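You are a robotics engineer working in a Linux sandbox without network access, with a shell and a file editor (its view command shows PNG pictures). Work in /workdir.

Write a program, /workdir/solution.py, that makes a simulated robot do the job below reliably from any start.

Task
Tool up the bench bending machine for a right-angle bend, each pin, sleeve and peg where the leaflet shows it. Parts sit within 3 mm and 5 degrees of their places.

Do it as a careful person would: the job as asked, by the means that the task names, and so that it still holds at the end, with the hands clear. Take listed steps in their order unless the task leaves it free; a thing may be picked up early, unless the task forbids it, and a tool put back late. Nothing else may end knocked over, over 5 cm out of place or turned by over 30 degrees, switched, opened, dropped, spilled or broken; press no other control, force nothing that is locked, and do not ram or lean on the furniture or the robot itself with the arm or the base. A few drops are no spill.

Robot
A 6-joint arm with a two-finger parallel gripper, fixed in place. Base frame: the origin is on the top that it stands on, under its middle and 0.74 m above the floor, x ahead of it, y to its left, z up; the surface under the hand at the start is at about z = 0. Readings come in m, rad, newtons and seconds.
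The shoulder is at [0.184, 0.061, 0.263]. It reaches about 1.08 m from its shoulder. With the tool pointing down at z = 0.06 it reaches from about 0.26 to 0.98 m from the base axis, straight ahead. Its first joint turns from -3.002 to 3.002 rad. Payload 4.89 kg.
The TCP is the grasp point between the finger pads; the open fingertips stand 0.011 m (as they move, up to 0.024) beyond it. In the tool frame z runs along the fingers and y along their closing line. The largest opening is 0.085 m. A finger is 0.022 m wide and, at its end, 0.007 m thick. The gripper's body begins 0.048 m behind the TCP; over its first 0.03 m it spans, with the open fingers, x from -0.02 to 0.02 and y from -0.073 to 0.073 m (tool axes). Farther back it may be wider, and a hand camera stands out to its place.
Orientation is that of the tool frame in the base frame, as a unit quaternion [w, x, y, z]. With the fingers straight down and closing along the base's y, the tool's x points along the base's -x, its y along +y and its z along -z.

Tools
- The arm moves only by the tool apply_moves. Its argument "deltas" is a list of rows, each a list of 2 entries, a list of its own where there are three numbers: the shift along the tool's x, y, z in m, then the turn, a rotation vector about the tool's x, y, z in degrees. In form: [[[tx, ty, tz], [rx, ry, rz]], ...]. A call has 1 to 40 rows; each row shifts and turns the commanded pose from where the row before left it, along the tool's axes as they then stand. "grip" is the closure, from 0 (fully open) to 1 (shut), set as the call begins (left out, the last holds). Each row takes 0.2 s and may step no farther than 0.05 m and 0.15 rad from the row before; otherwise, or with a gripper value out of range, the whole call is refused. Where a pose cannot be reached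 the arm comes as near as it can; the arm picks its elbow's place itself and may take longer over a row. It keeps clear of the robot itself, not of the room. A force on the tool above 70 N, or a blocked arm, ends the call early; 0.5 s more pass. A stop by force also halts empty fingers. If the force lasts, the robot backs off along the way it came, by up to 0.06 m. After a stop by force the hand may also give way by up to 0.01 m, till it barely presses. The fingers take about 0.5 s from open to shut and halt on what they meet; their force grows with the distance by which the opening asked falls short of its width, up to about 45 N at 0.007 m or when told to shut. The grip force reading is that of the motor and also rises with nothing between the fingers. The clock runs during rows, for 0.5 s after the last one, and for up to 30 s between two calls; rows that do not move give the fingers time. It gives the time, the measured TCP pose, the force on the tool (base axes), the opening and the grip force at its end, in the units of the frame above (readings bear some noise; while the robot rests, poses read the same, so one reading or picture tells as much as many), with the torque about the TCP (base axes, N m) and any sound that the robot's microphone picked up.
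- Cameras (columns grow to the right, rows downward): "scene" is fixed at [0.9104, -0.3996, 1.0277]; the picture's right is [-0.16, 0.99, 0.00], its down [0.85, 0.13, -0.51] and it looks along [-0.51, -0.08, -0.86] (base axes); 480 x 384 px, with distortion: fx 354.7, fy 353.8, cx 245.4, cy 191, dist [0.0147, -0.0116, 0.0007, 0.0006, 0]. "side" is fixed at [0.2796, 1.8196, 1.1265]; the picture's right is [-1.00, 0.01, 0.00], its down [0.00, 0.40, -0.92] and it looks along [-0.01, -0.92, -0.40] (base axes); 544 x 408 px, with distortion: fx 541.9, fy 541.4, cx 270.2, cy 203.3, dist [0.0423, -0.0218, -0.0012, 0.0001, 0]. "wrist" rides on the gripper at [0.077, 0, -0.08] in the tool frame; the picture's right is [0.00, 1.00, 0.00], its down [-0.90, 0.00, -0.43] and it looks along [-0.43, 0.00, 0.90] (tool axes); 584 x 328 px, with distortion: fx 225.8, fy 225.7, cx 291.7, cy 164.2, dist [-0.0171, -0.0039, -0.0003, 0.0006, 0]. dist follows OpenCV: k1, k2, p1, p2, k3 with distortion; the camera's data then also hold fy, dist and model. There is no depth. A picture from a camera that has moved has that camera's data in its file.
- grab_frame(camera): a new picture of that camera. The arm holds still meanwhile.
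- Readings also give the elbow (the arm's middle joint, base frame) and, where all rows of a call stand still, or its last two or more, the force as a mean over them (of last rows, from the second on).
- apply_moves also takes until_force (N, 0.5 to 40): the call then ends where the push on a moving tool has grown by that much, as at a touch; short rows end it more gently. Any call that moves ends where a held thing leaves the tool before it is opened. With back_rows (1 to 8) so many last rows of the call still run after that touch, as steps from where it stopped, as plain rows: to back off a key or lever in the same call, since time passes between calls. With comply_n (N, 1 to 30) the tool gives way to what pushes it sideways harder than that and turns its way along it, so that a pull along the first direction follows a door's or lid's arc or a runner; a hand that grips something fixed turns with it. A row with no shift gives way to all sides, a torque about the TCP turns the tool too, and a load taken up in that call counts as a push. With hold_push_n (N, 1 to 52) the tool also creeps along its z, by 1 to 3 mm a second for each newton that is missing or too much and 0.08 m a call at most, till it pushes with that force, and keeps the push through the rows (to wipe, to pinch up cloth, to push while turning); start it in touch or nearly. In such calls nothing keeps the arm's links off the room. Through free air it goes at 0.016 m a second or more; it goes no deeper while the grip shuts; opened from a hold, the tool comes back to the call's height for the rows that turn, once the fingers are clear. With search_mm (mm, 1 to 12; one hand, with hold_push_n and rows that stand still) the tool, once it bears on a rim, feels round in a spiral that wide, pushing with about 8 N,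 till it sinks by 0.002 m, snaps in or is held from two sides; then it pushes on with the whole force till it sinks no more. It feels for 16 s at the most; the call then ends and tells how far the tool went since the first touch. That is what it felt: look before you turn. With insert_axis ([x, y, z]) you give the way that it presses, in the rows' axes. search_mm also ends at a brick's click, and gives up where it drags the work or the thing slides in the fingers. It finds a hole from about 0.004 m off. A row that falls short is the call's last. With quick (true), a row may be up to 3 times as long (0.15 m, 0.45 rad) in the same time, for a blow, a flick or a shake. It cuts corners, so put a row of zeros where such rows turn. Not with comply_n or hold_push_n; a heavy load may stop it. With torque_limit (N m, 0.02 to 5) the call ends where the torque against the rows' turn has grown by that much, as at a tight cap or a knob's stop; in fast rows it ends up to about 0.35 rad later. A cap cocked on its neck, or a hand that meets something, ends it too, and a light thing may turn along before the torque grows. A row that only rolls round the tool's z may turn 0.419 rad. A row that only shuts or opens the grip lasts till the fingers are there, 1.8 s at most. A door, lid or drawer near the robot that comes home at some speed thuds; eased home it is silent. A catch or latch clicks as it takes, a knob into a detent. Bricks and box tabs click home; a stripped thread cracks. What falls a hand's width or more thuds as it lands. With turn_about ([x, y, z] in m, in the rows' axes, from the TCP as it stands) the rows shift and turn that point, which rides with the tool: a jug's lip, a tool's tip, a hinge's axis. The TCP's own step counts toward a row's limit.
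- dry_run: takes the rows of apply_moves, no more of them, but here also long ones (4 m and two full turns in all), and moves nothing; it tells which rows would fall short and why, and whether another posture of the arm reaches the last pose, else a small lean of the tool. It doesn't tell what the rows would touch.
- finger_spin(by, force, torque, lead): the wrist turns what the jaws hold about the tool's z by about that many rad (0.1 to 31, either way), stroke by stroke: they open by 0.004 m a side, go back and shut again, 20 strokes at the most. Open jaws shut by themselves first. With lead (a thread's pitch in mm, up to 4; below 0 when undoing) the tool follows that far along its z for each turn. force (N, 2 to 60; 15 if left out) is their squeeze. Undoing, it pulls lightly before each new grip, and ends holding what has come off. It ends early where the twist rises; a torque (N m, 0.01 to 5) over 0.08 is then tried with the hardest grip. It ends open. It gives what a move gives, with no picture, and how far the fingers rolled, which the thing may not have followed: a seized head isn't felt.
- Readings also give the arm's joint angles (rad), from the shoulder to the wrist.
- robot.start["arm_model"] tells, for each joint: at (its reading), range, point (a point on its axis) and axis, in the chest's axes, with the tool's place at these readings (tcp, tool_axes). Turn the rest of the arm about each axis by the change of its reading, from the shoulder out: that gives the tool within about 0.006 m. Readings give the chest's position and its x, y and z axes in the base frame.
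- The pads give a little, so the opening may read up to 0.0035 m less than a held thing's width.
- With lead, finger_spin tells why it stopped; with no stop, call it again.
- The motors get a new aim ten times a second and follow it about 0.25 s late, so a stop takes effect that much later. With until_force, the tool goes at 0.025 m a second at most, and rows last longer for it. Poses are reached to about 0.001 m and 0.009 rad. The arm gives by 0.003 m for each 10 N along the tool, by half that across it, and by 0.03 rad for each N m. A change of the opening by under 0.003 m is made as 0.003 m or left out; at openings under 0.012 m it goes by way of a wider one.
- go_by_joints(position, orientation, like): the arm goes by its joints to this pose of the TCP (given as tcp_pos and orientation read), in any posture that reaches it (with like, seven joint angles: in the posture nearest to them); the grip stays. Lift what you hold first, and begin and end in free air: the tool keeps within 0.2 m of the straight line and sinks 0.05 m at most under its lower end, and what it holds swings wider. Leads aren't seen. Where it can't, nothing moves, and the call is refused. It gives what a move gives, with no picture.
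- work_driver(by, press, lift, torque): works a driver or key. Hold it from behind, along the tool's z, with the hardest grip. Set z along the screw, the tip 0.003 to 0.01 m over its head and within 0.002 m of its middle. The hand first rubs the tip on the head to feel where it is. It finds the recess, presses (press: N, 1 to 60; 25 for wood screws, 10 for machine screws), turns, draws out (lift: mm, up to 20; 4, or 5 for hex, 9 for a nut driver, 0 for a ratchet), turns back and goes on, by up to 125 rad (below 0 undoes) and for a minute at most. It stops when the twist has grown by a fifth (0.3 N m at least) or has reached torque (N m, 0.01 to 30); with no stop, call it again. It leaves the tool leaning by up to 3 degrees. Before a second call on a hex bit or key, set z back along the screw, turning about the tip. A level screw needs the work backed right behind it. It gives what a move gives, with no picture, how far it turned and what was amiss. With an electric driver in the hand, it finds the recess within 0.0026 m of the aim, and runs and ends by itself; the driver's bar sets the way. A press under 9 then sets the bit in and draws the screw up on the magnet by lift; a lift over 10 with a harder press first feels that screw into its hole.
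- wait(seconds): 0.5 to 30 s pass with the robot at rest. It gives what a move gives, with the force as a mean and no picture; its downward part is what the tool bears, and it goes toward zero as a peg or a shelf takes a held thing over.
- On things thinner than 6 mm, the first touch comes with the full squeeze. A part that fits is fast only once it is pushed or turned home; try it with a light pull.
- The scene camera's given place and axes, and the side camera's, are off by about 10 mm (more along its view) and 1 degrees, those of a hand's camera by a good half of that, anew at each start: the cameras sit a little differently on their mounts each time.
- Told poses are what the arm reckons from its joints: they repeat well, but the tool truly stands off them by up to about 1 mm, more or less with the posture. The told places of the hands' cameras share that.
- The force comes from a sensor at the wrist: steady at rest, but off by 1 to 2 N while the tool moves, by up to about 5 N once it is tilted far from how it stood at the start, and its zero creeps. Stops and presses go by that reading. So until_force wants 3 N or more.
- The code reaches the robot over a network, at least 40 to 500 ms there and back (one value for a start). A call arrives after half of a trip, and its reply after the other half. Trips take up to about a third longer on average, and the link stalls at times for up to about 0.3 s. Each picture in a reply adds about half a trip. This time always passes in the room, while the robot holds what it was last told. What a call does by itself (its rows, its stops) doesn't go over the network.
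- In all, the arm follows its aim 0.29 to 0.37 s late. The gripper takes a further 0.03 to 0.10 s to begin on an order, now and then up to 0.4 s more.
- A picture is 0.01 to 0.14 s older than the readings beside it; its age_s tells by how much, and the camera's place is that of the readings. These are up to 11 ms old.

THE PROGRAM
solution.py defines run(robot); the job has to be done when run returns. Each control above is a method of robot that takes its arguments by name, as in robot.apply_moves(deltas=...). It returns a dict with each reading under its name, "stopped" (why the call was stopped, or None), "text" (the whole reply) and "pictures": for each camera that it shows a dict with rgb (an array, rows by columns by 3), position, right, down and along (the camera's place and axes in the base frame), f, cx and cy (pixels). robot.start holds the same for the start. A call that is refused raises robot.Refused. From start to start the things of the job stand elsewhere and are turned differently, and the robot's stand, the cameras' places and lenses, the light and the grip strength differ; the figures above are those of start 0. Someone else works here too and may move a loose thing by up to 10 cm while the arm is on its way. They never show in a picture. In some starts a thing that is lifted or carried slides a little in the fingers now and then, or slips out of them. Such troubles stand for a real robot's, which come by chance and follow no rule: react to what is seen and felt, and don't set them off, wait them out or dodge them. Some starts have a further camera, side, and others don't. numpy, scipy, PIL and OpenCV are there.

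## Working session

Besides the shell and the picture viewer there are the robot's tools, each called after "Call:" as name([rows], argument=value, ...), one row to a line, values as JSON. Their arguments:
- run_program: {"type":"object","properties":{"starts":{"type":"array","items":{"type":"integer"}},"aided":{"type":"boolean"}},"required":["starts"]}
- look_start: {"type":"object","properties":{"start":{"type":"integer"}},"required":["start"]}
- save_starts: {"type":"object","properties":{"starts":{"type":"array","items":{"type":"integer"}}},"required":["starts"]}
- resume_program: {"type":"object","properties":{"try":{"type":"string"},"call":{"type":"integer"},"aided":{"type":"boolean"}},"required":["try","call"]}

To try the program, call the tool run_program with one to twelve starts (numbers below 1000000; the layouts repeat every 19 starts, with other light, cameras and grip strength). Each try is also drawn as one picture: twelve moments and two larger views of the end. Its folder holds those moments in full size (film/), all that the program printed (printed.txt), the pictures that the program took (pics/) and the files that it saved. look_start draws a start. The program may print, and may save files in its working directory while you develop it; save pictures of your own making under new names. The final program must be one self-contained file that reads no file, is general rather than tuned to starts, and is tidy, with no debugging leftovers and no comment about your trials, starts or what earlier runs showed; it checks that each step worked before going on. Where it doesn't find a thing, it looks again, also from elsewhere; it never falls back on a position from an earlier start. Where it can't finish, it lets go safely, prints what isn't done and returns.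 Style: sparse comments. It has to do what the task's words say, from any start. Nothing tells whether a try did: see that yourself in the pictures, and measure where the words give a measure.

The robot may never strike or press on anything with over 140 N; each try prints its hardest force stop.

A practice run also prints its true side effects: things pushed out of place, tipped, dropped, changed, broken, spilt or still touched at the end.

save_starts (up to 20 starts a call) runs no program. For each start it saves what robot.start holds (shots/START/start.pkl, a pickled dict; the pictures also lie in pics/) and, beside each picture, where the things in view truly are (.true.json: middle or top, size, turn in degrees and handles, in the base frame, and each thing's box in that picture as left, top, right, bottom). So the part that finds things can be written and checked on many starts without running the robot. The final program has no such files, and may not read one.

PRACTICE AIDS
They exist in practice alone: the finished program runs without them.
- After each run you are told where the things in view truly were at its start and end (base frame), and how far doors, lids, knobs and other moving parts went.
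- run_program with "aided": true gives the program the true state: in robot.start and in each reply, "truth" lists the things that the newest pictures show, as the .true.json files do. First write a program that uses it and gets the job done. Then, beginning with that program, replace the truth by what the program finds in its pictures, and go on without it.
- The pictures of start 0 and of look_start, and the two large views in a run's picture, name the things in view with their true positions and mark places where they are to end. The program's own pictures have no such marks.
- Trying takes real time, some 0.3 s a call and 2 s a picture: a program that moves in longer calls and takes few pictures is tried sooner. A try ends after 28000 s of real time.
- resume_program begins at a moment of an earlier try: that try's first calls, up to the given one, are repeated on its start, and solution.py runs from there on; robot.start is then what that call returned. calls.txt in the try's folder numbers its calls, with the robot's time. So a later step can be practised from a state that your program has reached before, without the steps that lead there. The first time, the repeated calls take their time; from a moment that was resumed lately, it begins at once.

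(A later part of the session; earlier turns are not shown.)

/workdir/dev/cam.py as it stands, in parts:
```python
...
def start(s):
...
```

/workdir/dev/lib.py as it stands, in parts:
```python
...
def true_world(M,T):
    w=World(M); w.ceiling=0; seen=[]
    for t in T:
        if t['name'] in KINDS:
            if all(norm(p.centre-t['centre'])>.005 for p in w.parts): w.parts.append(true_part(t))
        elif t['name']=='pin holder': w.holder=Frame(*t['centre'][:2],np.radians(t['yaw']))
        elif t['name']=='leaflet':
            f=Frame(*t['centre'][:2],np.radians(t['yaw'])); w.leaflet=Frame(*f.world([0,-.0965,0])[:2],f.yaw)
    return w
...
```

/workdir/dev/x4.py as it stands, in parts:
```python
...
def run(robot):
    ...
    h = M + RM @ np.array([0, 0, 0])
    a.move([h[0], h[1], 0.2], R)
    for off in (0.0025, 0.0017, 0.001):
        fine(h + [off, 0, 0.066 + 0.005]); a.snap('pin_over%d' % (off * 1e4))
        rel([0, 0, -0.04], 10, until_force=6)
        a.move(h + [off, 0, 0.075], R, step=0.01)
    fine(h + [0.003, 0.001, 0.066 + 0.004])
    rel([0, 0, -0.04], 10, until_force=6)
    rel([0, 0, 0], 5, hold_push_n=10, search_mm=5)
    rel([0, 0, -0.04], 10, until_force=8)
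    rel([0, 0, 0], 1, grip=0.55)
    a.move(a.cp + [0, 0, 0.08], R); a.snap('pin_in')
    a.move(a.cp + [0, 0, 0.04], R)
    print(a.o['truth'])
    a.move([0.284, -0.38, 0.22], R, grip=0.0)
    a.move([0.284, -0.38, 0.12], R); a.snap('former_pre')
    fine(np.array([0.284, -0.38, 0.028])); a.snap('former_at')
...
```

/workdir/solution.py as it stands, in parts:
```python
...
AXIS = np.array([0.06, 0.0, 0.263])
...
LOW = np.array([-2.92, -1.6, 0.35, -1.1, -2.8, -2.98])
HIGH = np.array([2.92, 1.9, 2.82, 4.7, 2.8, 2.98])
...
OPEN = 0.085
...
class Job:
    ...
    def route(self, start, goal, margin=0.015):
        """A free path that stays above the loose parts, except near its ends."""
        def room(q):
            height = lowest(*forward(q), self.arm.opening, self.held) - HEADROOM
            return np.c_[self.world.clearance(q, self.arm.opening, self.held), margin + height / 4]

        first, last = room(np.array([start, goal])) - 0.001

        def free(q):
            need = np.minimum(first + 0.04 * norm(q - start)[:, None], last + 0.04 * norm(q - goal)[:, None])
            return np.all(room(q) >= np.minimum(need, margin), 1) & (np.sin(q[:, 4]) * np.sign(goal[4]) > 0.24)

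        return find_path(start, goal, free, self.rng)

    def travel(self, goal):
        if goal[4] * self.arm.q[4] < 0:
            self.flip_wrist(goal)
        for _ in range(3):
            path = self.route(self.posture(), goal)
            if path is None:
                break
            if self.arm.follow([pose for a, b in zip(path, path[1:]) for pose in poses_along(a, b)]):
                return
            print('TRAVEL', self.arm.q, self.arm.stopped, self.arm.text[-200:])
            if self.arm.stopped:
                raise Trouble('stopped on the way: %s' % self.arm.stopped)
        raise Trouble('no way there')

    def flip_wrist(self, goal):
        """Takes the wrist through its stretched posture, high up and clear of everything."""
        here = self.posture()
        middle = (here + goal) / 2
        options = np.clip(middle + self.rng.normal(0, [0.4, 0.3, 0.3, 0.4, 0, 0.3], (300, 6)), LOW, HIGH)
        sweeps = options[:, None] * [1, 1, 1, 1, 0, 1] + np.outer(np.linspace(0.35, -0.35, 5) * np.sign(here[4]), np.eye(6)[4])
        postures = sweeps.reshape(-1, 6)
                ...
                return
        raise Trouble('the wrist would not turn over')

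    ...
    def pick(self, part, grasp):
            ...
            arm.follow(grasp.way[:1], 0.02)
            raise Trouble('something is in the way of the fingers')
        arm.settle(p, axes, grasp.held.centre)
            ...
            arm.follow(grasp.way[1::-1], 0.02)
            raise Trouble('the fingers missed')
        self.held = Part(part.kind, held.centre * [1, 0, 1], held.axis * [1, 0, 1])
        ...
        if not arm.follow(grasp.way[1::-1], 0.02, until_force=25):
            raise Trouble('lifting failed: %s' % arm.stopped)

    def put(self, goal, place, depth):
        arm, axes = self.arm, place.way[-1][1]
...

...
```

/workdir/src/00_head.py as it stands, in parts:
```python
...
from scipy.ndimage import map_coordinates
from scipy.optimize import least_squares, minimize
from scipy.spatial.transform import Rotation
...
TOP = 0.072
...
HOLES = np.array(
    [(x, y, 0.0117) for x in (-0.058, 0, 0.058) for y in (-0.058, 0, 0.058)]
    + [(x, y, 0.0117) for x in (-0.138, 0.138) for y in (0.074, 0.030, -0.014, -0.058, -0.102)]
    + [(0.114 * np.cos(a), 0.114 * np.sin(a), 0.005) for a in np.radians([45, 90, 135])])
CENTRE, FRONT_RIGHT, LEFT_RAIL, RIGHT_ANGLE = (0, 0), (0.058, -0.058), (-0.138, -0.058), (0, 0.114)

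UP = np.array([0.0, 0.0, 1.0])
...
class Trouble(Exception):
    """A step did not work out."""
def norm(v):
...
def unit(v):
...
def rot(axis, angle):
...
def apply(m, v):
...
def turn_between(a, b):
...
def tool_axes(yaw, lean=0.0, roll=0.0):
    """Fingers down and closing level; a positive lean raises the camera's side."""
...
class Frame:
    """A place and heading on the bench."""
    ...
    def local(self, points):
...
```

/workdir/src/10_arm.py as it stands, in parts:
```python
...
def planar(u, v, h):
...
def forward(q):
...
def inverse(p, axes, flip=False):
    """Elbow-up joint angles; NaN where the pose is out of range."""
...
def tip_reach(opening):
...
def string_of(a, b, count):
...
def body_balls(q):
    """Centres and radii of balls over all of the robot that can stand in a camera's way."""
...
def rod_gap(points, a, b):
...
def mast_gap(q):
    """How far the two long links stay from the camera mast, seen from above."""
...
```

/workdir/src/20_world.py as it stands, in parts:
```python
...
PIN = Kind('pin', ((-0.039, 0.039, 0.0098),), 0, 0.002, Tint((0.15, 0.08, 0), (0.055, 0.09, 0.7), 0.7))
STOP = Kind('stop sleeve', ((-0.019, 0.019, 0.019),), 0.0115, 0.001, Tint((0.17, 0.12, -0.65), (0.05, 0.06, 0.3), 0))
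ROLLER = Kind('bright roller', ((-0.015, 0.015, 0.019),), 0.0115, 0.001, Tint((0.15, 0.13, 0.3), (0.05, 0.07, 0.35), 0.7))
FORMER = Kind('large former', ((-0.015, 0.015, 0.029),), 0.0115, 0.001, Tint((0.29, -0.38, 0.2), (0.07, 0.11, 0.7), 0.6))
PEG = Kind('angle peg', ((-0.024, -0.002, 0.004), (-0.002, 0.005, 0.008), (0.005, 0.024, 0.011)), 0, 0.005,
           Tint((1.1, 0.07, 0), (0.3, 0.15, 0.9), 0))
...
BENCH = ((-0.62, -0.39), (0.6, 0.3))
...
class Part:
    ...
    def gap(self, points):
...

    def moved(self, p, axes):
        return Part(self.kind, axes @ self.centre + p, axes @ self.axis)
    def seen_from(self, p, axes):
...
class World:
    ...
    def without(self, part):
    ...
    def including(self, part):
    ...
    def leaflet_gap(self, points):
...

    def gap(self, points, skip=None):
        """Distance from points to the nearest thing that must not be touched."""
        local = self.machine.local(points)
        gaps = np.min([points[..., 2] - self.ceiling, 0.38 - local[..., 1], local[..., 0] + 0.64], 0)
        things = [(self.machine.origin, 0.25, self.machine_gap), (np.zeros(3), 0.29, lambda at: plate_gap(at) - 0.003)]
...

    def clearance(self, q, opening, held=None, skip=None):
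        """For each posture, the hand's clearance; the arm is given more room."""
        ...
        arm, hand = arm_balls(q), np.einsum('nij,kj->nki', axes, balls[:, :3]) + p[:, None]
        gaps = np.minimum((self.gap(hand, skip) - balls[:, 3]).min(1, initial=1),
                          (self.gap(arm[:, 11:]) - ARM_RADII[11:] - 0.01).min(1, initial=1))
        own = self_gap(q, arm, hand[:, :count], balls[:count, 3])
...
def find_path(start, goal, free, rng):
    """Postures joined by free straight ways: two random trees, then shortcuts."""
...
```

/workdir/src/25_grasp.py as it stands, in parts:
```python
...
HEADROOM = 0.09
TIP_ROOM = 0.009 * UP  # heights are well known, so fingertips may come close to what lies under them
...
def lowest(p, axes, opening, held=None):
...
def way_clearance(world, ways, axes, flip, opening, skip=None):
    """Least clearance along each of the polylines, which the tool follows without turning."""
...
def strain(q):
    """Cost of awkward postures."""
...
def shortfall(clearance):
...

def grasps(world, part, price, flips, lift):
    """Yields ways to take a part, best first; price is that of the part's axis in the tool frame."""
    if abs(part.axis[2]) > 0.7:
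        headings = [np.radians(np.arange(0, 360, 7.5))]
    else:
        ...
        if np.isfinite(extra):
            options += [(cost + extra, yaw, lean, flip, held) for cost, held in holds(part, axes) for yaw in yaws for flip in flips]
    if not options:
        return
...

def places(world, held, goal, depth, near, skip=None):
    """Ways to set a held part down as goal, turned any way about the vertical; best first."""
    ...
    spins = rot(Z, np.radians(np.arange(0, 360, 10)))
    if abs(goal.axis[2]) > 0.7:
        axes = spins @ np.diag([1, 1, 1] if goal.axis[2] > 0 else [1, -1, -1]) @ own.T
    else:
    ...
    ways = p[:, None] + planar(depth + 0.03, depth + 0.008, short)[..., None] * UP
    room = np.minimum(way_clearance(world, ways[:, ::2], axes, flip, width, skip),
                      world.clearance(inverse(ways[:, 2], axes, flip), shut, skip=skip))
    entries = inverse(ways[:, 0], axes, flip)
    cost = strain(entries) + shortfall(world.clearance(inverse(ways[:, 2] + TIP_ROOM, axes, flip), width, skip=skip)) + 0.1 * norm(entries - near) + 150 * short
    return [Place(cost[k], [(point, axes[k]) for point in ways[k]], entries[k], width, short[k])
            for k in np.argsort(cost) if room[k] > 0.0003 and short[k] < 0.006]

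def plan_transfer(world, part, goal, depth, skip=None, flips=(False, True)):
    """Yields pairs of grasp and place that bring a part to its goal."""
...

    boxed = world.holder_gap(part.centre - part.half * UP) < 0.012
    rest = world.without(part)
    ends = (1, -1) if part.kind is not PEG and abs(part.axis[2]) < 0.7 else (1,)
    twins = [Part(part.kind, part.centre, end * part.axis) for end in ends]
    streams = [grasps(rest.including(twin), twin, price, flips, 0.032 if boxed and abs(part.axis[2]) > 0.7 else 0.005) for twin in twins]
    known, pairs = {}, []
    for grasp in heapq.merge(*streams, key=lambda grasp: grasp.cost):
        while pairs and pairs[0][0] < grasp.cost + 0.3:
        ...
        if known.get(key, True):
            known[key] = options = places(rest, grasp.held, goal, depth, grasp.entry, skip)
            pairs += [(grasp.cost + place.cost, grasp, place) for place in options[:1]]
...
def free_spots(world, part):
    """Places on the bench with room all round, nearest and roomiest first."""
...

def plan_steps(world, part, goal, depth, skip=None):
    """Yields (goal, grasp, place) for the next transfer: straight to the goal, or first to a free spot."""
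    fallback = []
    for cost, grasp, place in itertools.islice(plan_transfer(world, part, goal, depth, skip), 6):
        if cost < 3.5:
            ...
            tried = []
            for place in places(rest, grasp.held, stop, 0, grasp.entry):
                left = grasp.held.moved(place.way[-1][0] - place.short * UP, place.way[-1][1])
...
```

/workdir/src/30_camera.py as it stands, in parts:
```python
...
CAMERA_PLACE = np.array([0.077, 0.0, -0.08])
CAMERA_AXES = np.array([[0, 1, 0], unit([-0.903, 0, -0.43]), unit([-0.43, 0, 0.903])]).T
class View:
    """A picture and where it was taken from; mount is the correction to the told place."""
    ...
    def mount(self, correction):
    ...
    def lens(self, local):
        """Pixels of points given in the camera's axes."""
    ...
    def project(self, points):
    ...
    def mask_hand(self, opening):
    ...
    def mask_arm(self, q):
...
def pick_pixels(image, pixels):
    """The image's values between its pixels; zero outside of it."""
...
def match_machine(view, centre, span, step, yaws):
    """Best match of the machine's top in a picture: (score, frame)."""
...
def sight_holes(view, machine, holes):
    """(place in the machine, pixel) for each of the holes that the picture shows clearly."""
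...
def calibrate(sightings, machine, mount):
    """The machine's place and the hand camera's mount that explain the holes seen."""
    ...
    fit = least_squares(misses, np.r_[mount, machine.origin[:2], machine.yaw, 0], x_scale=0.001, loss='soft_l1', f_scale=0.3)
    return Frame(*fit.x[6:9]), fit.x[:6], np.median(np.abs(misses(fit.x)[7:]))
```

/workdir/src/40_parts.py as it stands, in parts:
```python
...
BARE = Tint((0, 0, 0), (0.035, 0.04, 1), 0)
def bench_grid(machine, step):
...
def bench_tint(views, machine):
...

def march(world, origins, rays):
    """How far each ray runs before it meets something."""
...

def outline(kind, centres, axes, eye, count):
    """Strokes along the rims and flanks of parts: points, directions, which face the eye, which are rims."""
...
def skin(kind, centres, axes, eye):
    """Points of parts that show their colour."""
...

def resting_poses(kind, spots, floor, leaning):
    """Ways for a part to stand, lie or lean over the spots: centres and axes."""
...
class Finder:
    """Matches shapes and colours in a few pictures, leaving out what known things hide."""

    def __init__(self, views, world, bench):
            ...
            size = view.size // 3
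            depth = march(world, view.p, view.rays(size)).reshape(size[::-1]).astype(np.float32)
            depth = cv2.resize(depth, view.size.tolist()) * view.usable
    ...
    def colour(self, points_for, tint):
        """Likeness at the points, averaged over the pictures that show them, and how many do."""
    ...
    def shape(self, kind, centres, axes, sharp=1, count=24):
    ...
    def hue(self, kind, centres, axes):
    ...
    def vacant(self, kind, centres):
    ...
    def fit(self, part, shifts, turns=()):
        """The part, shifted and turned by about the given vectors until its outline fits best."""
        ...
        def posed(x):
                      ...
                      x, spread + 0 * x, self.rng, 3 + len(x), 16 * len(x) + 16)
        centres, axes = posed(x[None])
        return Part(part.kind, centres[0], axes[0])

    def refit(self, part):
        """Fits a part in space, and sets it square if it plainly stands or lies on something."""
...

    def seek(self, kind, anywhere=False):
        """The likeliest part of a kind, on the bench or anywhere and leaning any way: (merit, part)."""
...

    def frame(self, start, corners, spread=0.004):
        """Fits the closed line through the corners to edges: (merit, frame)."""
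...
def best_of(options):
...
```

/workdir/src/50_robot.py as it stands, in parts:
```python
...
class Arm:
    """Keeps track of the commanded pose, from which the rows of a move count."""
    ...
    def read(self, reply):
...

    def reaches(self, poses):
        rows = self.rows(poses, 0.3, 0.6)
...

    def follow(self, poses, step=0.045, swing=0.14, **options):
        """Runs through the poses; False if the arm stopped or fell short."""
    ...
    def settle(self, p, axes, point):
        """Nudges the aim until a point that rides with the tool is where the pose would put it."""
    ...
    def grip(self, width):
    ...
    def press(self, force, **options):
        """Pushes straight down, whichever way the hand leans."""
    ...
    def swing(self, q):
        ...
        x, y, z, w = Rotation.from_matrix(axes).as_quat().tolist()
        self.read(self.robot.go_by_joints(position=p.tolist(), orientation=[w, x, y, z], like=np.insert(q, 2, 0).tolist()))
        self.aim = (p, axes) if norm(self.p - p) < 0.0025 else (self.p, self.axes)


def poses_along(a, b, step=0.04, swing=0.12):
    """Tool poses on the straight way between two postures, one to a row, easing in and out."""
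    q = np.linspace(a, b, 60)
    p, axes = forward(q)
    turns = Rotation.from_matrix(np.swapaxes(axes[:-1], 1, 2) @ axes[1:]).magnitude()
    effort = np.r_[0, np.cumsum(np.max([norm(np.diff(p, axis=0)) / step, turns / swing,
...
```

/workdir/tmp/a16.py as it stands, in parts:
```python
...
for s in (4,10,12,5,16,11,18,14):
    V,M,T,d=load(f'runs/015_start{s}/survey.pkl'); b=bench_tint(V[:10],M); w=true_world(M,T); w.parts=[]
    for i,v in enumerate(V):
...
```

```bash
cd /workdir && cp -r src tmp/src_before_job && python3 - <<'E'
p='src/20_world.py'; s=open(p).read()
s=s.replace('''    def gap(self, points, skip=None):''','''    def gap(self, points, skip=None, floor=0):''').replace("points[..., 2] - self.ceiling, 0.38","points[..., 2] - floor, 0.38")
s=s.replace("self.gap(hand, skip) - balls","self.gap(hand, skip, self.ceiling) - balls").replace("self.gap(arm[:, 11:]) - ARM","self.gap(arm[:, 11:], None, self.ceiling) - ARM")
s=s.replace('''    def clearance(self, q''','''    def march(self, origins, rays):
        """How far each ray runs before it meets something."""
        depth, going = np.zeros(len(rays)), np.arange(len(rays))
        origins = np.broadcast_to(origins, rays.shape)
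        for _ in range(45):
            gaps = self.gap(origins[going] + rays[going] * depth[going, None]) + 0.0005
            depth[going] += np.clip(gaps * 1.1, -0.01, 0.1)
            going = going[(np.abs(gaps) > 0.0004) & (depth[going] < 0.9)]
        return depth

    def height(self, spots):
        """Height of the top of whatever stands at the spots."""
        above = spots.reshape(-1, 3) * [1, 1, 0] + 0.15 * UP
        return 0.1505 - self.march(above, 0 * above - UP).reshape(spots.shape[:-1])

    def clearance(self, q''')
s=s.replace('''    def moved(self, p, axes):''','''    def upright(self):
        return abs(self.axis[2]) > 0.985

    def moved(self, p, axes):''')
open(p,'w').write(s)

p='src/25_grasp.py'; s=open(p).read()
s=s.replace("    if abs(part.axis[2]) > 0.7:\n        headings","    if part.upright():\n        headings").replace("    if abs(goal.axis[2]) > 0.7:\n        axes","    if goal.upright():\n        axes")
s=s.replace("def places(world, held, goal, depth, near, skip=None)","def places(world, held, goal, depth, near)").replace("flip, width, skip),\n                      world.clearance(inverse(ways[:, 2], axes, flip), shut, skip=skip))","flip, width), world.clearance(inverse(ways[:, 2], axes, flip), shut))")
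s=s.replace('''    cost = strain(entries) + shortfall(world.clearance(inverse(ways[:, 2] + TIP_ROOM, axes, flip), width, skip=skip)) + 0.1 * norm(entries - near) + 150 * short
''','''    cost = strain(entries) + 0.1 * norm(entries - near) + 150 * short
    cost += shortfall(world.clearance(inverse(ways[:, 2] + TIP_ROOM, axes, flip), width))
''')
s=s.replace("def plan_transfer(world, part, goal, depth, skip=None, flips=(False, True)):","def plan_transfer(world, part, goal, depth):").replace("def plan_steps(world, part, goal, depth, skip=None)","def plan_steps(world, part, goal, depth)").replace(", depth, skip)",", depth)").replace("grasp.entry, skip)","grasp.entry)")
s=s.replace("def grasps(world, part, price, flips, lift)","def grasps(world, part, price, lift)").replace('''            options += [(cost + extra, yaw, lean, flip, held) for cost, held in holds(part, axes) for yaw in yaws for flip in flips]''','''            options += [(cost + extra, yaw, lean, flip, held)
                        for cost, held in holds(part, axes) for yaw in yaws for flip in (False, True)]''')
old=s[s.index("    boxed = world.holder_gap"):s.index("    known, pairs = {}, []")]
new='''    rest = world.without(part)
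    foot = part.centre - part.half * part.axis * np.sign(part.axis[2])
    lift = 0.006 + np.clip(rest.height(foot) - foot[2], 0, 0.05) * (abs(part.axis[2]) > 0.9)
    twins = [Part(part.kind, part.centre, end * part.axis) for end in ((1,) if part.kind is PEG else (1, -1))]
    streams = [grasps(rest.including(twin), twin, price, lift) for twin in twins]
'''
s=s.replace(old,new)
s=s.replace('''    rest = world.without(part)
    rest.ceiling = -1
    worth = np.minimum(rest.gap(spots), 0.1) - 0.08 * norm(spots - part.centre) - 0.2''','''    worth = np.minimum(world.gap(spots, part, -1), 0.1) - 0.08 * norm(spots - part.centre)
    worth -= 0.2''')
open(p,'w').write(s)

p='src/40_parts.py'; s=open(p).read()
s=s.replace(s[s.index("def march(world"):s.index("def outline(")],"")
s=s.replace("march(world, view.p, view.rays(size))","world.march(view.p, view.rays(size))")
old=s[s.index("    def seek(self"):s.index("    def frame(self")]
new='''    def seek(self, kind, anywhere, near, distance):
        """The likeliest part of a kind near a place, on the bench or else anywhere: (merit, part)."""
        world, step = self.world, 0.004
        spots = bench_grid(world.machine, step)
        floor = np.float32(world.height(spots))
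        half, radius = kind.stack[-1][1:]
        cores = [spots + (floor + height)[..., None] * UP for height in (0.01, min(2 * half - 0.008, 0.04))]
        bare, count = np.min([self.colour(lambda eye: core, BARE) for core in cores], 0)
        like = np.max([self.colour(lambda eye: core, kind.tint)[0] for core in cores], 0)
        good = cv2.dilate(like * (bare < 0.7) * (count > 0), np.ones((1, 1) if kind is PIN else (7, 7))) > 0.3
        good &= (floor < (0.125 if anywhere else 0.035)) & (norm((spots - near)[..., :2]) < distance)
        if world.leaflet:
            good &= world.leaflet_gap(spots) > 0
        centres, axes = resting_poses(kind, spots[good], anywhere,
                                      lambda at: pick_pixels(floor, (world.machine.local(at)[..., :2] - BENCH[0]) / step))
        scores = np.sqrt(self.hue(kind, centres, axes)) * self.vacant(kind, centres)
        centres, axes, scores, found = centres[scores > 0.55], axes[scores > 0.55], scores[scores > 0.55], []
        for first in range(0, len(scores), 2000):
            chunk = slice(first, first + 2000)
            scores[chunk] *= self.shape(kind, centres[chunk], axes[chunk], 0, 10)
        enough = max(0.7 * scores.max(initial=0), 0.1)
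        while len(found) < 4 and scores.max(initial=0) > enough:
            k = np.argmax(scores)
            found.append(self.refit(Part(kind, centres[k], axes[k])))
            scores[(norm(centres - centres[k]) < 0.025) & (axes @ axes[k] > 0.6)] = -1
        return best_of(found)

    def shows(self, part):
        _, count = self.colour(lambda eye: skin(part.kind, part.centre[None], part.axis[None], eye), part.kind.tint)
        return np.mean(count > 0) > 0.7

    def misses(self, part):
        """Whether the pictures show the place of a part, and nothing of it there."""
        return self.shows(part) and self.merit(self.fit(part, 0.002 * np.eye(3)[:2])) < 0.1

'''
s=s.replace(old,new).replace("def resting_poses(kind, spots, floor, leaning)","def resting_poses(kind, spots, leaning, floor)")
s=s.replace('''        centres, axes = posed(x[None])
        return Part(part.kind, centres[0], axes[0])
''','''        centres, axes = posed(x[None])
        return Part(part.kind, centres[0], axes[0])
''')
open(p,'w').write(s)
E
cat > src/60_job.py <<'E'
# ---------------------------------------------------------------- the job

# The leaflet's steps. A slot's height is that of the part's middle; depth is how far it goes in or over.
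Slot = namedtuple('Slot', 'step kind name place height depth')
SETUP = [Slot(0, PIN, 'in the centre of the turntable', (0, 0), 0.081, 0.030),
         Slot(0, PIN, 'front right in the turntable', (0.058, -0.058), 0.081, 0.030),
         Slot(0, PIN, 'in the left rail', (-0.138, -0.058), 0.081, 0.030),
         Slot(1, STOP, 'on the pin in the left rail', (-0.138, -0.058), 0.091, 0.048),
         Slot(1, ROLLER, 'on the front right pin', (0.058, -0.058), 0.087, 0.048),
         Slot(1, FORMER, 'on the centre pin', (0, 0), 0.087, 0.048),
         Slot(2, PEG, 'in the 90 degree hole', (0, 0.114), 0.074, 0.022)]
KINDS = (FORMER, PEG, STOP, ROLLER, PIN)
SURE, LIKELY = 0.3, 0.17


class Pilot:
    """Moves the hand about the bench without touching anything, and takes pictures."""

    def __init__(self, robot):
        self.robot, self.arm, self.rng = robot, Arm(robot), np.random.default_rng(0)
        self.world, self.held, self.mount = None, None, np.zeros(6)
        self.eye = View(robot.start['pictures']['wrist'])
        self.eye.mask_hand(OPEN)

    def posture(self):
        q = inverse(*self.arm.aim, self.arm.q[4] < 0)
        return self.arm.q if np.isnan(q[0]) else q

    def route(self, start, goal, margin=0.015):
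        """A free path that stays above the loose parts, except near its ends."""
        def room(q):
            height = lowest(*forward(q), self.arm.opening, self.held) - HEADROOM
            return np.c_[self.world.clearance(q, self.arm.opening, self.held), margin + height / 4]

        first, last = room(np.array([start, goal])) - 0.001

        def free(q):
            need = np.minimum(first + 0.04 * norm(q - start)[:, None], last + 0.04 * norm(q - goal)[:, None])
            return np.all(room(q) >= np.minimum(need, margin), 1) & (np.sin(q[:, 4]) * np.sign(goal[4]) > 0.24)

        return find_path(start, goal, free, self.rng)

    def travel(self, goal):
        if goal[4] * self.arm.q[4] < 0:
            self.flip_wrist(goal)
        for _ in range(3):
            path = self.route(self.posture(), goal)
            if path is None:
                self.rise(0.04)
            elif self.arm.follow([pose for a, b in zip(path, path[1:]) for pose in poses_along(a, b)]):
                return
            elif self.arm.stopped:
                raise Trouble('stopped on the way: %s' % self.arm.stopped)
        raise Trouble('no way there')

    def flip_wrist(self, goal):
        """Takes the wrist through its stretched posture, high up and clear of everything."""
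        here = self.posture()
        middle = (here + goal) / 2
        options = np.clip(middle + self.rng.normal(0, [0.4, 0.3, 0.3, 0.4, 0, 0.3], (300, 6)), LOW, HIGH)
        sweeps = np.repeat(options[:, None], 5, 1)
        sweeps[..., 4] = np.linspace(0.35, -0.35, 5) * np.sign(here[4])
        postures = sweeps.reshape(-1, 6)
        good = self.world.clearance(postures, self.arm.opening, self.held) > 0.06
        good &= (mast_gap(postures) > 0.03) & (forward(postures)[0][:, 2] > 0.3)
        for sweep in sorted(sweeps[good.reshape(-1, 5).all(1)], key=lambda sweep: norm(sweep[2] - middle))[:3]:
            self.travel(sweep[0])
            if self.arm.swing(sweep[-1]):
                return
        raise Trouble('the wrist would not turn over')

    def rise(self, height):
        """Goes straight up, as far as that is no tighter than where the hand is."""
        p, axes = self.arm.aim
        steps = p + np.linspace(0, height, 9)[:, None] * UP
        room = self.world.clearance(inverse(steps, np.tile(axes, (9, 1, 1)), self.arm.q[4] < 0), self.arm.opening, self.held)
        reached = np.argmin(np.r_[room > min(max(room[0], -0.02) - 0.001, 0.002), False])
        if reached > 1:
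            self.arm.line(steps[reached - 1], until_force=20)

    def open_to(self, width):
        if abs(width - self.arm.opening) > 0.003:
            if self.world.clearance(self.posture(), width)[0] < 0.004:
                self.rise(0.05)
            self.arm.grip(width)

    def snap(self):
        view = View(self.robot.grab_frame(camera='wrist')['pictures']['wrist'])
        view.mount(self.mount)
        view.mask_hand(self.arm.opening)
        view.mask_arm(self.arm.q)
        return view

    def viewpoints(self, aims, distances, count):
        """Free postures from which the hand camera looks at one of the aims, with the camera's place and axes."""
        rng = self.rng
        axes = tool_axes(rng.uniform(-np.pi, np.pi, count), rng.uniform(-0.6, 0.6, count), rng.uniform(-0.35, 0.35, count))
        sight = apply(axes, unit(CAMERA_AXES[:, 2] - 0.15 * CAMERA_AXES[:, 1]))
        eyes = aims[rng.integers(len(aims), size=count)] - sight * rng.uniform(*distances, (count, 1))
        p = eyes - apply(axes, CAMERA_PLACE)
        q = inverse(p, axes, self.arm.q[4] < 0)
        facing = np.arctan2(*(self.world.machine.origin - AXIS)[1::-1])
        good = (np.abs(np.abs(q[:, 4]) - np.pi / 2) < 0.9) & (np.abs(q[:, 0] - facing) < 1.7) & (q[:, 0] > -2.2)
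        good &= lowest(p, axes, OPEN) > HEADROOM + 0.01
        good[good] = self.world.clearance(q[good], OPEN) > 0.02
        return q[good], eyes[good], axes[good] @ CAMERA_AXES

    def in_sight(self, q, eye, axes, points, skip):
        seen = self.eye.shows(self.eye.lens((points - eye) @ axes)) & (unit(eye - points)[:, 2] > 0.6)
        rays = string_of(points[seen] + 0.012 * unit(eye - points[seen]), eye + 0 * points[seen], 16)[:, :-2]
        centres, radii = body_balls(q)
        seen[seen] = (self.world.gap(rays, skip).min(1) > -0.003) & (rod_gap(centres, eye, points[seen, None]) > radii).all(1)
        return seen

    def look_at(self, spots, distances, count, need=1.0, skip=None):
        """Pictures that between them show the spots from several sides."""
        self.open_to(OPEN)
        q, eyes, axes = (each[:200] for each in self.viewpoints(spots, distances, 2500))
        if not len(q):
            return []
        rays = eyes[:, None] - spots
        seen = np.array([self.in_sight(*option, spots, skip) for option in zip(q, eyes, axes)]) & (norm(rays) < 1.3 * distances[1])
        worth, postures, views = seen * need / norm(rays) * np.exp(-0.1 * norm(q - self.arm.q))[:, None], [], []
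        for _ in range(count):
            k = np.argmax(worth.sum(1))
            postures.append(q[k])
            worth *= 1 - seen[k] * (0.6 + 0.4 * np.exp(-(norm(unit(rays) - unit(rays[k])) / 0.4) ** 2))
            worth *= np.minimum(norm((axes - axes[k]).reshape(-1, 9)) / 2 + norm(eyes - eyes[k]), 1)[:, None]
        while postures:
            goal = postures.pop(np.argmin(norm((np.array(postures) - self.arm.q) * [2, 1, 1, 1, 1, 0.7])))
            try:
                self.travel(goal)
            except Trouble:
                continue
            views.append(self.snap())
        return views


class Surveyor(Pilot):
    """Finds the machine and keeps track of the things around it."""

    def __init__(self, robot):
        super().__init__(robot)
        self.sightings, self.bench = [], None

    def finder(self, views, without=None):
        return Finder(views, self.world.without(without), self.bench)

    def learn(self, views):
        """Improves the machine's place and the camera's mount from the holes in the pictures."""
        for view in views:
            view.mount(self.mount)
            found = sight_holes(view, self.world.machine, HOLES)
            if len(found) >= 4:
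                self.sightings.append((view, *map(np.array, zip(*found))))
                self.world.machine, self.mount = calibrate(self.sightings, self.world.machine, self.mount)
        for view in views:
            view.mount(self.mount)

    def confirm_machine(self, guess):
        self.world, self.sightings, self.mount = World(guess), [], np.zeros(6)
        for view in self.look_at(guess.world(planar([-0.15, 0.15], [[-0.12], [0.12]], TOP).reshape(-1, 3)), (0.36, 0.46), 1):
            _, frame = match_machine(view, guess.origin, 0.35, 0.003, np.radians(np.arange(0, 360, 3)))
            score, frame = match_machine(view, frame.origin, 0.22, 0.0015, frame.yaw + np.radians(np.arange(-3, 3.1, 0.5)))
            if score > 0.35:
                self.world.machine = frame
                self.learn([view])
        return self.sightings and len(self.sightings[0][1]) >= 7

    def find_machine(self):
        arm = self.arm
        arm.line(arm.p + UP * max(0.33 - arm.p[2], 0.005), step=0.04, grip=0.0)
        views = [View(picture) for picture in self.robot.start['pictures'].values()]
        bearing = np.arctan2(*(arm.p - AXIS)[1::-1])
        for aside in (0, 0.6, -0.6, 1.2, -1.2, None):
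            guesses = [match_machine(view, (0.1, 0), 1.1, 0.004, np.radians(np.arange(0, 360, 3))) for view in views]
            for score, guess in sorted(guesses, key=lambda guess: -guess[0]):
                if score > 0.38 and self.confirm_machine(guess):
                    return
            if aside is not None:
                self.world = World(Frame(*(AXIS + rot(Z, bearing)[:, 0])[:2], bearing - np.pi / 2))
                q = inverse(rot(Z, bearing + aside) @ [0.45, 0, 0.12] + AXIS, tool_axes(bearing + aside + np.pi, 0.4))
                if self.world.clearance(q, OPEN)[0] > 0:
                    self.travel(q)
                views = [self.snap()]
        raise Trouble('the machine is nowhere to be seen')

    def study_machine(self, distances, count):
        views = self.look_at(self.world.machine.world(planar(HOLES[:, 0], HOLES[:, 1], TOP)), distances, count)
        self.learn(views)
        return views

    def scan(self, near, distance, count):
        """Pictures of the bench around a place."""
        spots = bench_grid(self.world.machine, min(distance / 6, 0.05)).reshape(-1, 3)
        spots = spots[norm((spots - near)[:, :2]) < distance]
        spots[:, 2] = self.world.height(spots) + 0.015
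        spots = spots[spots[:, 2] < 0.1]
        need = 1 + 2 * (norm((spots - near)[:, :2]) < 0.6 * distance)
        return self.look_at(spots, (0.36, 0.5) if distance > 0.25 else (0.25, 0.35), count, need)

    def survey(self):
        world = self.world
        views = self.study_machine((0.3, 0.4), 2)
        for _ in range(3):
            more = self.scan(world.machine.origin, 0.75, 9)
            views += more
            self.learn(more)
            for view in views:
                view.mount(self.mount)
            self.bench = bench_tint(views, world.machine)
            merit, leaflet = self.finder(views).leaflet()
            if merit > SURE:
                world.leaflet = leaflet
                break
        self.find_holder(views)
        world.ceiling = 0.085
        for kind in self.missing():
            merit, part = self.finder(views).seek(kind, False, world.machine.origin, 1)
            if merit > LIKELY:
                self.accept(merit, part)
        world.ceiling = 0
        self.study_machine((0.17, 0.25), 3)
        self.search(world.machine.origin, [0.75] * 2)

    def find_holder(self, views):
        known, self.world.holder = self.world.holder, None
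        merit, holder = self.finder(views).holder()
        self.world.holder = holder if merit > 0.4 else known

    def missing(self):
        return [kind for kind in KINDS
                for _ in range(sum(slot.kind is kind for slot in SETUP) - sum(part.kind is kind for part in self.world.parts))]

    def accept(self, merit, part):
        """Notes a part; unless it is plain to see and stands or lies square, it gets a close look first."""
        self.world.parts.append(part)
        if merit < SURE or abs(part.axis[2]) not in (0, 1):
            self.examine(part)

    def examine(self, part):
        """Looks closely at a part from three sides; returns it as it is found there, or None."""
        line = part.centre + np.linspace(-0.5, 1, 4)[:, None] * part.half * part.axis
        line = line[line[:, 2] >= np.minimum(self.world.without(part).height(line), line[:, 2].max())]
        finder = self.finder(self.look_at(line, (0.17, 0.27), 3, skip=part), part)
        self.world.parts.remove(part)
        if not finder.views:
            return None
        merit, found = best_of([finder.refit(part), finder.seek(part.kind, True, part.centre, 0.05)])
        if merit > (LIKELY if part.kind is PEG else 0.2):
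            self.world.parts.append(found)
            return found

    def forget_moved(self, views):
        """Forgets the parts that are no longer at their places, and returns these places."""
        gone = [part for part in self.world.parts
                if any(view.shows(view.project(part.centre)) for view in views) and not self.slot_of(part)
                and self.finder(views, part).misses(part)]
        self.world.parts = [part for part in self.world.parts if part not in gone]
        return [part.centre for part in gone]

    def search(self, near, distances=(0.17, 0.35, 0.75)):
        """Looks for missing parts in widening circles."""
        for distance in distances:
            if not self.missing():
                return
            views = self.scan(near, distance, 3 + int(distance * 8))
            if not views:
                continue
            self.find_holder(views)
            self.forget_moved(views)
            for kind in self.missing():
                finder = self.finder(views)
                merit, part = finder.seek(kind, False, near, distance + 0.15)
                if merit < SURE:
                    merit, part = best_of([(merit, part), finder.seek(kind, True, near, distance + 0.15)])
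                if merit > LIKELY:
                    self.accept(0, part)

    def goal(self, slot):
        return Part(slot.kind, self.world.machine.world([*slot.place, slot.height]))

    def slot_of(self, part):
        for slot in SETUP:
            off = part.centre - self.goal(slot).centre
            if slot.kind is part.kind and norm(off[:2]) < 0.003 and abs(off[2]) < 0.0025 and abs(part.axis[2]) > 0.997:
                return slot


class Job(Surveyor):
    def holding(self):
        return abs(self.arm.opening + 0.0005 - 2 * self.held.radius) < 0.0035

    def approach(self, part, grasp):
        """Goes to the start of a grasp and looks again; returns the part as seen there, or None if things have moved."""
        self.open_to(grasp.width)
        self.travel(grasp.entry)
        view = self.snap()
        finder = self.finder([view], part)
        for place in self.forget_moved([view]):
            self.search(place)
            return None
        if not finder.shows(part):
            return part
        return finder.fit(part, 0.002 * np.eye(3)[:2], [] if part.upright() else [0.05 * UP])

    def pick(self, part, grasp):
        arm = self.arm
        p, axes = grasp.way[-1]
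        if not arm.follow(grasp.way[1:], 0.02, until_force=6):
            arm.follow(grasp.way[:1], 0.02, until_force=20)
            raise Trouble('something is in the way of the fingers')
        arm.settle(p, axes, grasp.held.centre)
        held = part.seen_from(arm.p, arm.axes)
        self.held = Part(part.kind, held.centre * [1, 0, 1], held.axis * [1, 0, 1] * np.sign(held.axis @ grasp.held.axis))
        arm.grip(0)
        if not self.holding():
            self.held = None
            arm.grip(grasp.width)
            arm.follow(grasp.way[1::-1], 0.02, until_force=20)
            raise Trouble('the fingers missed')
        self.world.parts.remove(part)
        if not arm.follow(grasp.way[1::-1], 0.02, until_force=40):
            raise Trouble('lifting failed: %s' % arm.stopped)

    def check_grip(self):
        """Sees how the part sits between the pads."""
        if not self.holding():
            raise Trouble('the part is gone')
        p, axes = self.arm.p, self.arm.axes
        finder, before = self.finder([self.snap()]), self.held.moved(p, axes)
        shifts = axes.T * [[0.003], [0.0005], [0.003]]
        slid, turned = finder.fit(before, shifts), finder.fit(before, shifts, 0.08 * axes[:, 1])
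        seen = turned if turned.axis @ slid.axis < 0.999 and finder.merit(turned) > 1.15 * finder.merit(slid) else slid
        if finder.merit(seen) > 0.12:
            seen = seen.seen_from(p, axes)
            shift = (seen.centre - self.held.centre) * [1, 0, 1]
            self.held = Part(seen.kind, self.held.centre + shift * (1 if norm(shift) > 0.002 else 0.5), seen.axis * [1, 0, 1])

    def lower(self, goal, place, depth):
        """Lowers the held part on to or into its place; returns whether it is there or far enough in."""
        arm, (seat, axes) = self.arm, place.way[-1]
        above = seat + (depth + 0.006) * UP
        if arm.line(above, axes, until_force=6):
            arm.settle(above, axes, self.held.centre - self.held.half * self.held.axis)
            arm.line(arm.aim[0] - (depth + (0.006 if place.short else 0.008)) * UP, until_force=7)
        if not depth:
            return arm.p[2] - seat[2] < 0.005
        for force, options in ((10, {'search_mm': 5}), (30, {})):
            left = arm.p[2] - seat[2]
            if self.holding() and left > 0.003 and left < depth + (0.008 if options else -0.005):
                arm.press(force, **options)
        return arm.p[2] - seat[2] < depth / 2

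    def put(self, goal, place, depth):
        arm = self.arm
        for _ in range(3):
            self.travel(place.entry)
            self.check_grip()
            options = places(self.world, self.held, goal, depth, place.entry)
            if not options:
                break
            place = min(options, key=lambda option: norm(turn_between(option.way[0][1], place.way[0][1])))
            if norm(turn_between(arm.axes, place.way[0][1])) > 0.05:
                self.travel(place.entry)
            there = self.lower(goal, place, depth)
            if not self.holding():
                raise Trouble('the part is gone')
            if there:
                left = self.held.moved(*place.way[-1])
                arm.grip(place.width)
                self.held = None
                self.world.parts.append(Part(goal.kind, goal.centre, left.axis * ([1, 1, 0] if not goal.upright() else UP)))
                arm.line(arm.aim[0] * [1, 1, 0] + (place.way[0][0][2] + 0.015) * UP)
                return self.world.parts[-1]
            arm.line(arm.aim[0] * [1, 1, 0] + place.way[0][0][2] * UP, until_force=40)
        raise Trouble('it would not go in')

    def set_down(self):
        """Puts the held part on a free spot of the bench."""
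        held = self.held
        stances = [(UP, held.half)] * (held.kind is not PEG) + [((1, 0, 0), held.radius), (-UP, held.half)]
        for spot, (axis, height) in itertools.product(free_spots(self.world, held.moved(*self.arm.aim)), stances):
            goal = Part(held.kind, spot + height * UP, axis)
            for place in places(self.world, held, goal, 0, self.posture())[:1]:
                return self.put(goal, place, 0)
        raise Trouble('there is nowhere to put it')

    def press_home(self, part):
        """Pushes a part that stands in its hole down with the shut fingertips; returns by how much it stays proud."""
        yaw, lean, flip = map(np.ravel, np.meshgrid(np.arange(24) * np.pi / 12, np.radians([-20, -10, 0, 10, 20]), [False, True]))
        axes = tool_axes(yaw, lean)
        top = part.centre + part.half * UP
        p = top - tip_reach(0) * axes[..., 2] + 0.011 * np.abs(np.sin(lean))[:, None] * UP
        ways = np.stack([p + 0.035 * UP, p], 1)
        q = inverse(ways[:, 0], axes, flip)
        cost = strain(q) + 3 * np.abs(lean) + 0.1 * norm(q - self.arm.q)
        cost[way_clearance(self.world, ways, axes, flip, 0, part) < 0.004] = np.inf
        if np.isinf(cost.min()):
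            raise Trouble('the fingertips cannot get at it')
        k = np.argmin(cost)
        self.open_to(0)
        self.travel(q[k])
        self.arm.line(p[k] - 0.002 * UP, until_force=7)
        self.arm.press(48)
        proud = self.arm.p[2] - p[k, 2]
        self.arm.line(self.arm.p + 0.04 * UP)
        return proud

    def in_hole(self, part, slot):
        off = part.centre - self.goal(slot).centre
        return not part.kind.bore and part.axis[2] > 0.98 and norm(off[:2]) < 0.005 and off[2] < slot.depth - 0.004

    def verify(self, part):
        """Checks a part that was just put down, more closely if the first look leaves a doubt."""
        finder = self.finder([self.snap()], part)
        seen = finder.fit(part, 0.002 * np.eye(3), [] if part.upright() else [0.05 * UP])
        if not finder.shows(part) or finder.merit(seen) < LIKELY or norm(seen.centre - part.centre) > 0.0025:
            self.examine(part)

    def advance(self, slot, tries):
        """One step towards filling a slot; each try that failed before leads to another grasp."""
        world, goal = self.world, self.goal(slot)
        loose = [part for part in world.parts if part.kind is slot.kind and not self.slot_of(part)]
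        for part in loose:
            if self.in_hole(part, slot) and tries % 3 < 2:
                self.press_home(part)
                self.examine(part)
                raise Trouble('it stood proud')
        loose.sort(key=lambda part: -world.gap(part.centre[None] + 0.03 * UP, part)[0] - (part.centre[2] > 0.06))
        for part in loose[tries // 2 % max(len(loose), 1):] + loose:
            steps = list(itertools.islice(plan_steps(world, part, goal, slot.depth), 1 + tries))
            if steps:
                break
        else:
            raise Trouble('it cannot be taken' if loose else 'it was not found')
        stop, grasp, place = steps[-1]
        seen = self.approach(part, grasp)
        if not seen:
            return
        shift, spin = seen.centre - part.centre, rot(Z, np.arcsin(np.cross(part.axis, seen.axis)[2]))
        part.centre, part.axis = seen.centre, seen.axis
        if norm(shift) > 0.004 or spin[0, 0] < 0.995:
            return
        way = [(part.centre + spin @ (p + shift - part.centre), spin @ axes) for p, axes in grasp.way]
        self.arm.follow(way[:1], 0.02)
        try:
            self.pick(part, grasp._replace(way=way))
        except Trouble:
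            if not self.held:
                self.examine(part)
            raise
        part = self.put(stop, place, slot.depth if stop is goal else 0)
        if stop is goal and slot.kind is PEG and abs(self.press_home(part)) > 0.002:
            self.examine(part)
        else:
            self.verify(part)

    def recover(self):
        """Ends with empty fingers, and looks for what has gone astray."""
        near = self.arm.p
        for _ in range(3):
            if self.held and self.holding():
                try:
                    self.rise(0.05)
                    self.set_down()
                except Trouble:
                    near = self.arm.p
        if self.held:
            width, self.held = 2 * self.held.radius + 0.01, None
            self.arm.grip(min(width, OPEN))
            self.rise(0.1)
        self.search(near)

    def open_slots(self):
        filled = [self.slot_of(part) for part in self.world.parts]
        return [slot for slot in SETUP if slot not in filled]

    def inspect(self):
        """Looks the finished machine over; what is not in its place counts as loose again."""
        seated = [part for part in self.world.parts if self.slot_of(part)]
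        views = self.look_at(np.array([part.centre + (part.half + 0.002) * UP for part in seated]), (0.2, 0.3), 3)
        for part in seated:
            finder = self.finder(views, part)
            seen = finder.fit(part, 0.002 * np.eye(3))
            if finder.merit(seen) < LIKELY or not self.slot_of(seen):
                self.examine(part)

    def work(self):
        self.find_machine()
        self.survey()
        tries, inspected = dict.fromkeys(SETUP, 0), False
        for _ in range(60):
            empty = self.open_slots()
            todo = [slot for slot in empty if tries[slot] < 6
                    and not any(other.place == slot.place and other.step < slot.step for other in empty)]
            if not todo and (inspected or len(empty) == len(SETUP)):
                break
            inspected = not todo
            try:
                if inspected:
                    self.inspect()
                else:
                    slot = min(todo, key=lambda slot: (slot.step, tries[slot] // 3))
                    self.advance(slot, tries[slot])
                self.search(self.arm.p)
            except Trouble as trouble:
                print('%s %s: %s' % (slot.kind.name, slot.name, trouble))
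                tries[slot] += 1
                self.recover()


def run(robot):
    job = Job(robot)
    try:
        job.work()
    except Trouble as trouble:
        print('Stopped: %s' % trouble)
    for slot in job.open_slots() if job.world else SETUP:
        print('Not done: %s %s' % (slot.kind.name, slot.name))
E
python3 - <<'E'
p='/workdir/src/30_camera.py'; s=open(p).read()
s=s.replace("return Frame(*fit.x[6:9]), fit.x[:6], np.median(np.abs(misses(fit.x)[7:]))","return Frame(*fit.x[6:9]), fit.x[:6]"); open(p,'w').write(s)
p='/workdir/src/00_head.py'; s=open(p).read()
s=s.replace("CENTRE, FRONT_RIGHT, LEFT_RAIL, RIGHT_ANGLE = (0, 0), (0.058, -0.058), (-0.138, -0.058), (0, 0.114)\n","").replace("least_squares, minimize","least_squares"); open(p,'w').write(s)
p='/workdir/src/50_robot.py'; s=open(p).read()
s=s.replace(s[s.index("    def reaches(self"):s.index("    def follow(self")],"")
s=s.replace('''        self.read(self.robot.go_by_joints(position=p.tolist(), orientation=[w, x, y, z], like=np.insert(q, 2, 0).tolist()))
        self.aim = (p, axes) if norm(self.p - p) < 0.0025 else (self.p, self.axes)
''','''        try:
            self.read(self.robot.go_by_joints(position=p.tolist(), orientation=[w, x, y, z], like=np.insert(q, 2, 0).tolist()))
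        except self.robot.Refused:
            return False
        self.aim = (p, axes) if norm(self.p - p) < 0.0025 else (self.p, self.axes)
        if self.stopped:
            raise Trouble('stopped on the way: %s' % self.stopped)
        return self.q[4] * q[4] > 0
''')
open(p,'w').write(s)
E
cat > dev/trace.py <<'E'


# ==== development tracing (not part of the final program)
import pickle, time, traceback
np.set_printoptions(precision=3, suppress=True, linewidth=170)
LOG = []; REC = []; T0 = time.time()
def say(*a):
    LOG.append('%4d ' % (time.time() - T0) + ' '.join(str(x) for x in a))
def short(x):
    if isinstance(x, Part): return '%s@%s ax%s' % (x.kind.name[-6:], (x.centre * 1000).round(1), x.axis.round(2))
    if isinstance(x, Kind): return x.name
    if isinstance(x, Slot): return x.kind.name + ' ' + x.name
    if isinstance(x, Frame): return 'F%s %.1f' % ((x.origin[:2] * 1000).round(1), np.degrees(x.yaw))
    if isinstance(x, (Grasp, Place)): return 'cost %.1f lean %d %s' % (x.cost, np.degrees(np.arcsin(x.way[0][1][2, 0])), 'F' * int(x.entry[4] < 0))
    if isinstance(x, View): return 'v%d' % getattr(x, 'n', -1)
    if isinstance(x, (list, tuple)): return '[' + ', '.join(short(y) for y in x) + ']'
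    if isinstance(x, (float, np.floating)): return '%.4g' % x
    if isinstance(x, np.ndarray) and x.size > 6: return 'arr%s' % (x.shape,)
    return str(x)
DEPTH = [0]; JOB = [None]
def wrap(cls, name, after=None, enter=False):
    f = getattr(cls, name)
    def g(self, *a, **k):
        if isinstance(self, Pilot): JOB[0] = self
        head = ' ' * DEPTH[0] + name + '(' + ', '.join(short(x) for x in list(a) + list(k.values())) + ')'
        if enter: say(head)
        DEPTH[0] += 1
        try: r = f(self, *a, **k)
        except Exception as e:
            DEPTH[0] -= 1; say(head, '!!', repr(e)[:150]); raise
        DEPTH[0] -= 1
        if not enter or r is not None: say(head if not enter else ' ' * DEPTH[0] + name, '->', short(r), after(self, *a) if after else '')
        return r
    setattr(cls, name, g)
for n in ('seek', 'leaflet', 'holder'): wrap(Finder, n)
for n in ('advance', 'recover', 'examine', 'inspect', 'put', 'set_down', 'verify', 'approach'): wrap(Job, n, enter=True)
for n in ('pick', 'press_home', 'forget_moved', 'look_at', 'flip_wrist', 'rise'): wrap(Job, n, lambda s, *a: 'p%s o%.4f' % ((s.arm.p * 1000).round(1), s.arm.opening))
wrap(Job, 'confirm_machine'); Job.confirm_machine = (lambda f: lambda s, g: bool(f(s, g)))(Surveyor.confirm_machine)
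wrap(Job, 'check_grip', lambda s: short(s.held))
wrap(Job, 'lower', lambda s, g, pl, d: 'off %s f%s' % (((s.arm.p - pl.way[-1][0]) * 1000).round(1), s.arm.force.round(0)))
wrap(Arm, 'press', lambda s, *a: 'p%s f%s %s' % ((s.p * 1000).round(1), s.force.round(0), (s.stopped or '')[:90]))
_follow = Arm.follow
def follow(self, *a, **k):
    r = _follow(self, *a, **k)
    if not r: say(' ' * DEPTH[0] + 'follow stopped', (self.p * 1000).round(1), (self.stopped or 'REACH %s' % self.q)[:110])
    return r
Arm.follow = follow
_merit = Finder.merit
def merit(self, part):
    m = _merit(self, part)
    import sys
    who = sys._getframe(1).f_code.co_name
    if who in ('verify', 'inspect', 'misses', 'check_grip') and (who != 'misses' or m < 0.2): say(' ' * DEPTH[0] + 'merit', who, '%.2f' % m, short(part))
    return m
Finder.merit = merit
_init = View.__init__
def init(self, picture):
    _init(self, picture); self.picture = picture
View.__init__ = init
_snap = Pilot.snap
def snap(self):
    v = _snap(self); v.n = len(REC); w = self.world
    REC.append(dict(picture=v.picture, q=self.arm.q, p=self.arm.p, axes=self.arm.axes, opening=self.arm.opening, truth=None,
                    held=self.held and (self.held.kind.name, self.held.centre, self.held.axis), parts=[(p.kind.name, p.centre, p.axis) for p in w.parts],
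                    holder=w.holder and (*w.holder.origin[:2], w.holder.yaw), leaflet=w.leaflet and (*w.leaflet.origin[:2], w.leaflet.yaw)))
    return v
Pilot.snap = snap
_run = run
def run(robot):
    try: _run(robot)
    except Exception: print(traceback.format_exc()[-900:])
    finally:
        job = JOB[0]; m = job.world.machine
        print('cpu', round(time.process_time()), 'views', len(REC), 'machine', short(m))
        open('log.txt', 'w').write('\n'.join(LOG) + '\n')
        pickle.dump(dict(rec=REC, mount=job.mount, machine=(*m.origin[:2], m.yaw), truth=None, bench=job.bench), open('survey.pkl', 'wb'))
E
sed -i 's/^KINDS={/NAMES={/; s/KINDS\[t/NAMES[t/g; s/in KINDS:/in NAMES:/' dev/lib.py; dev/build.sh dev/trace.py
```

```text
1760 solution.py
```

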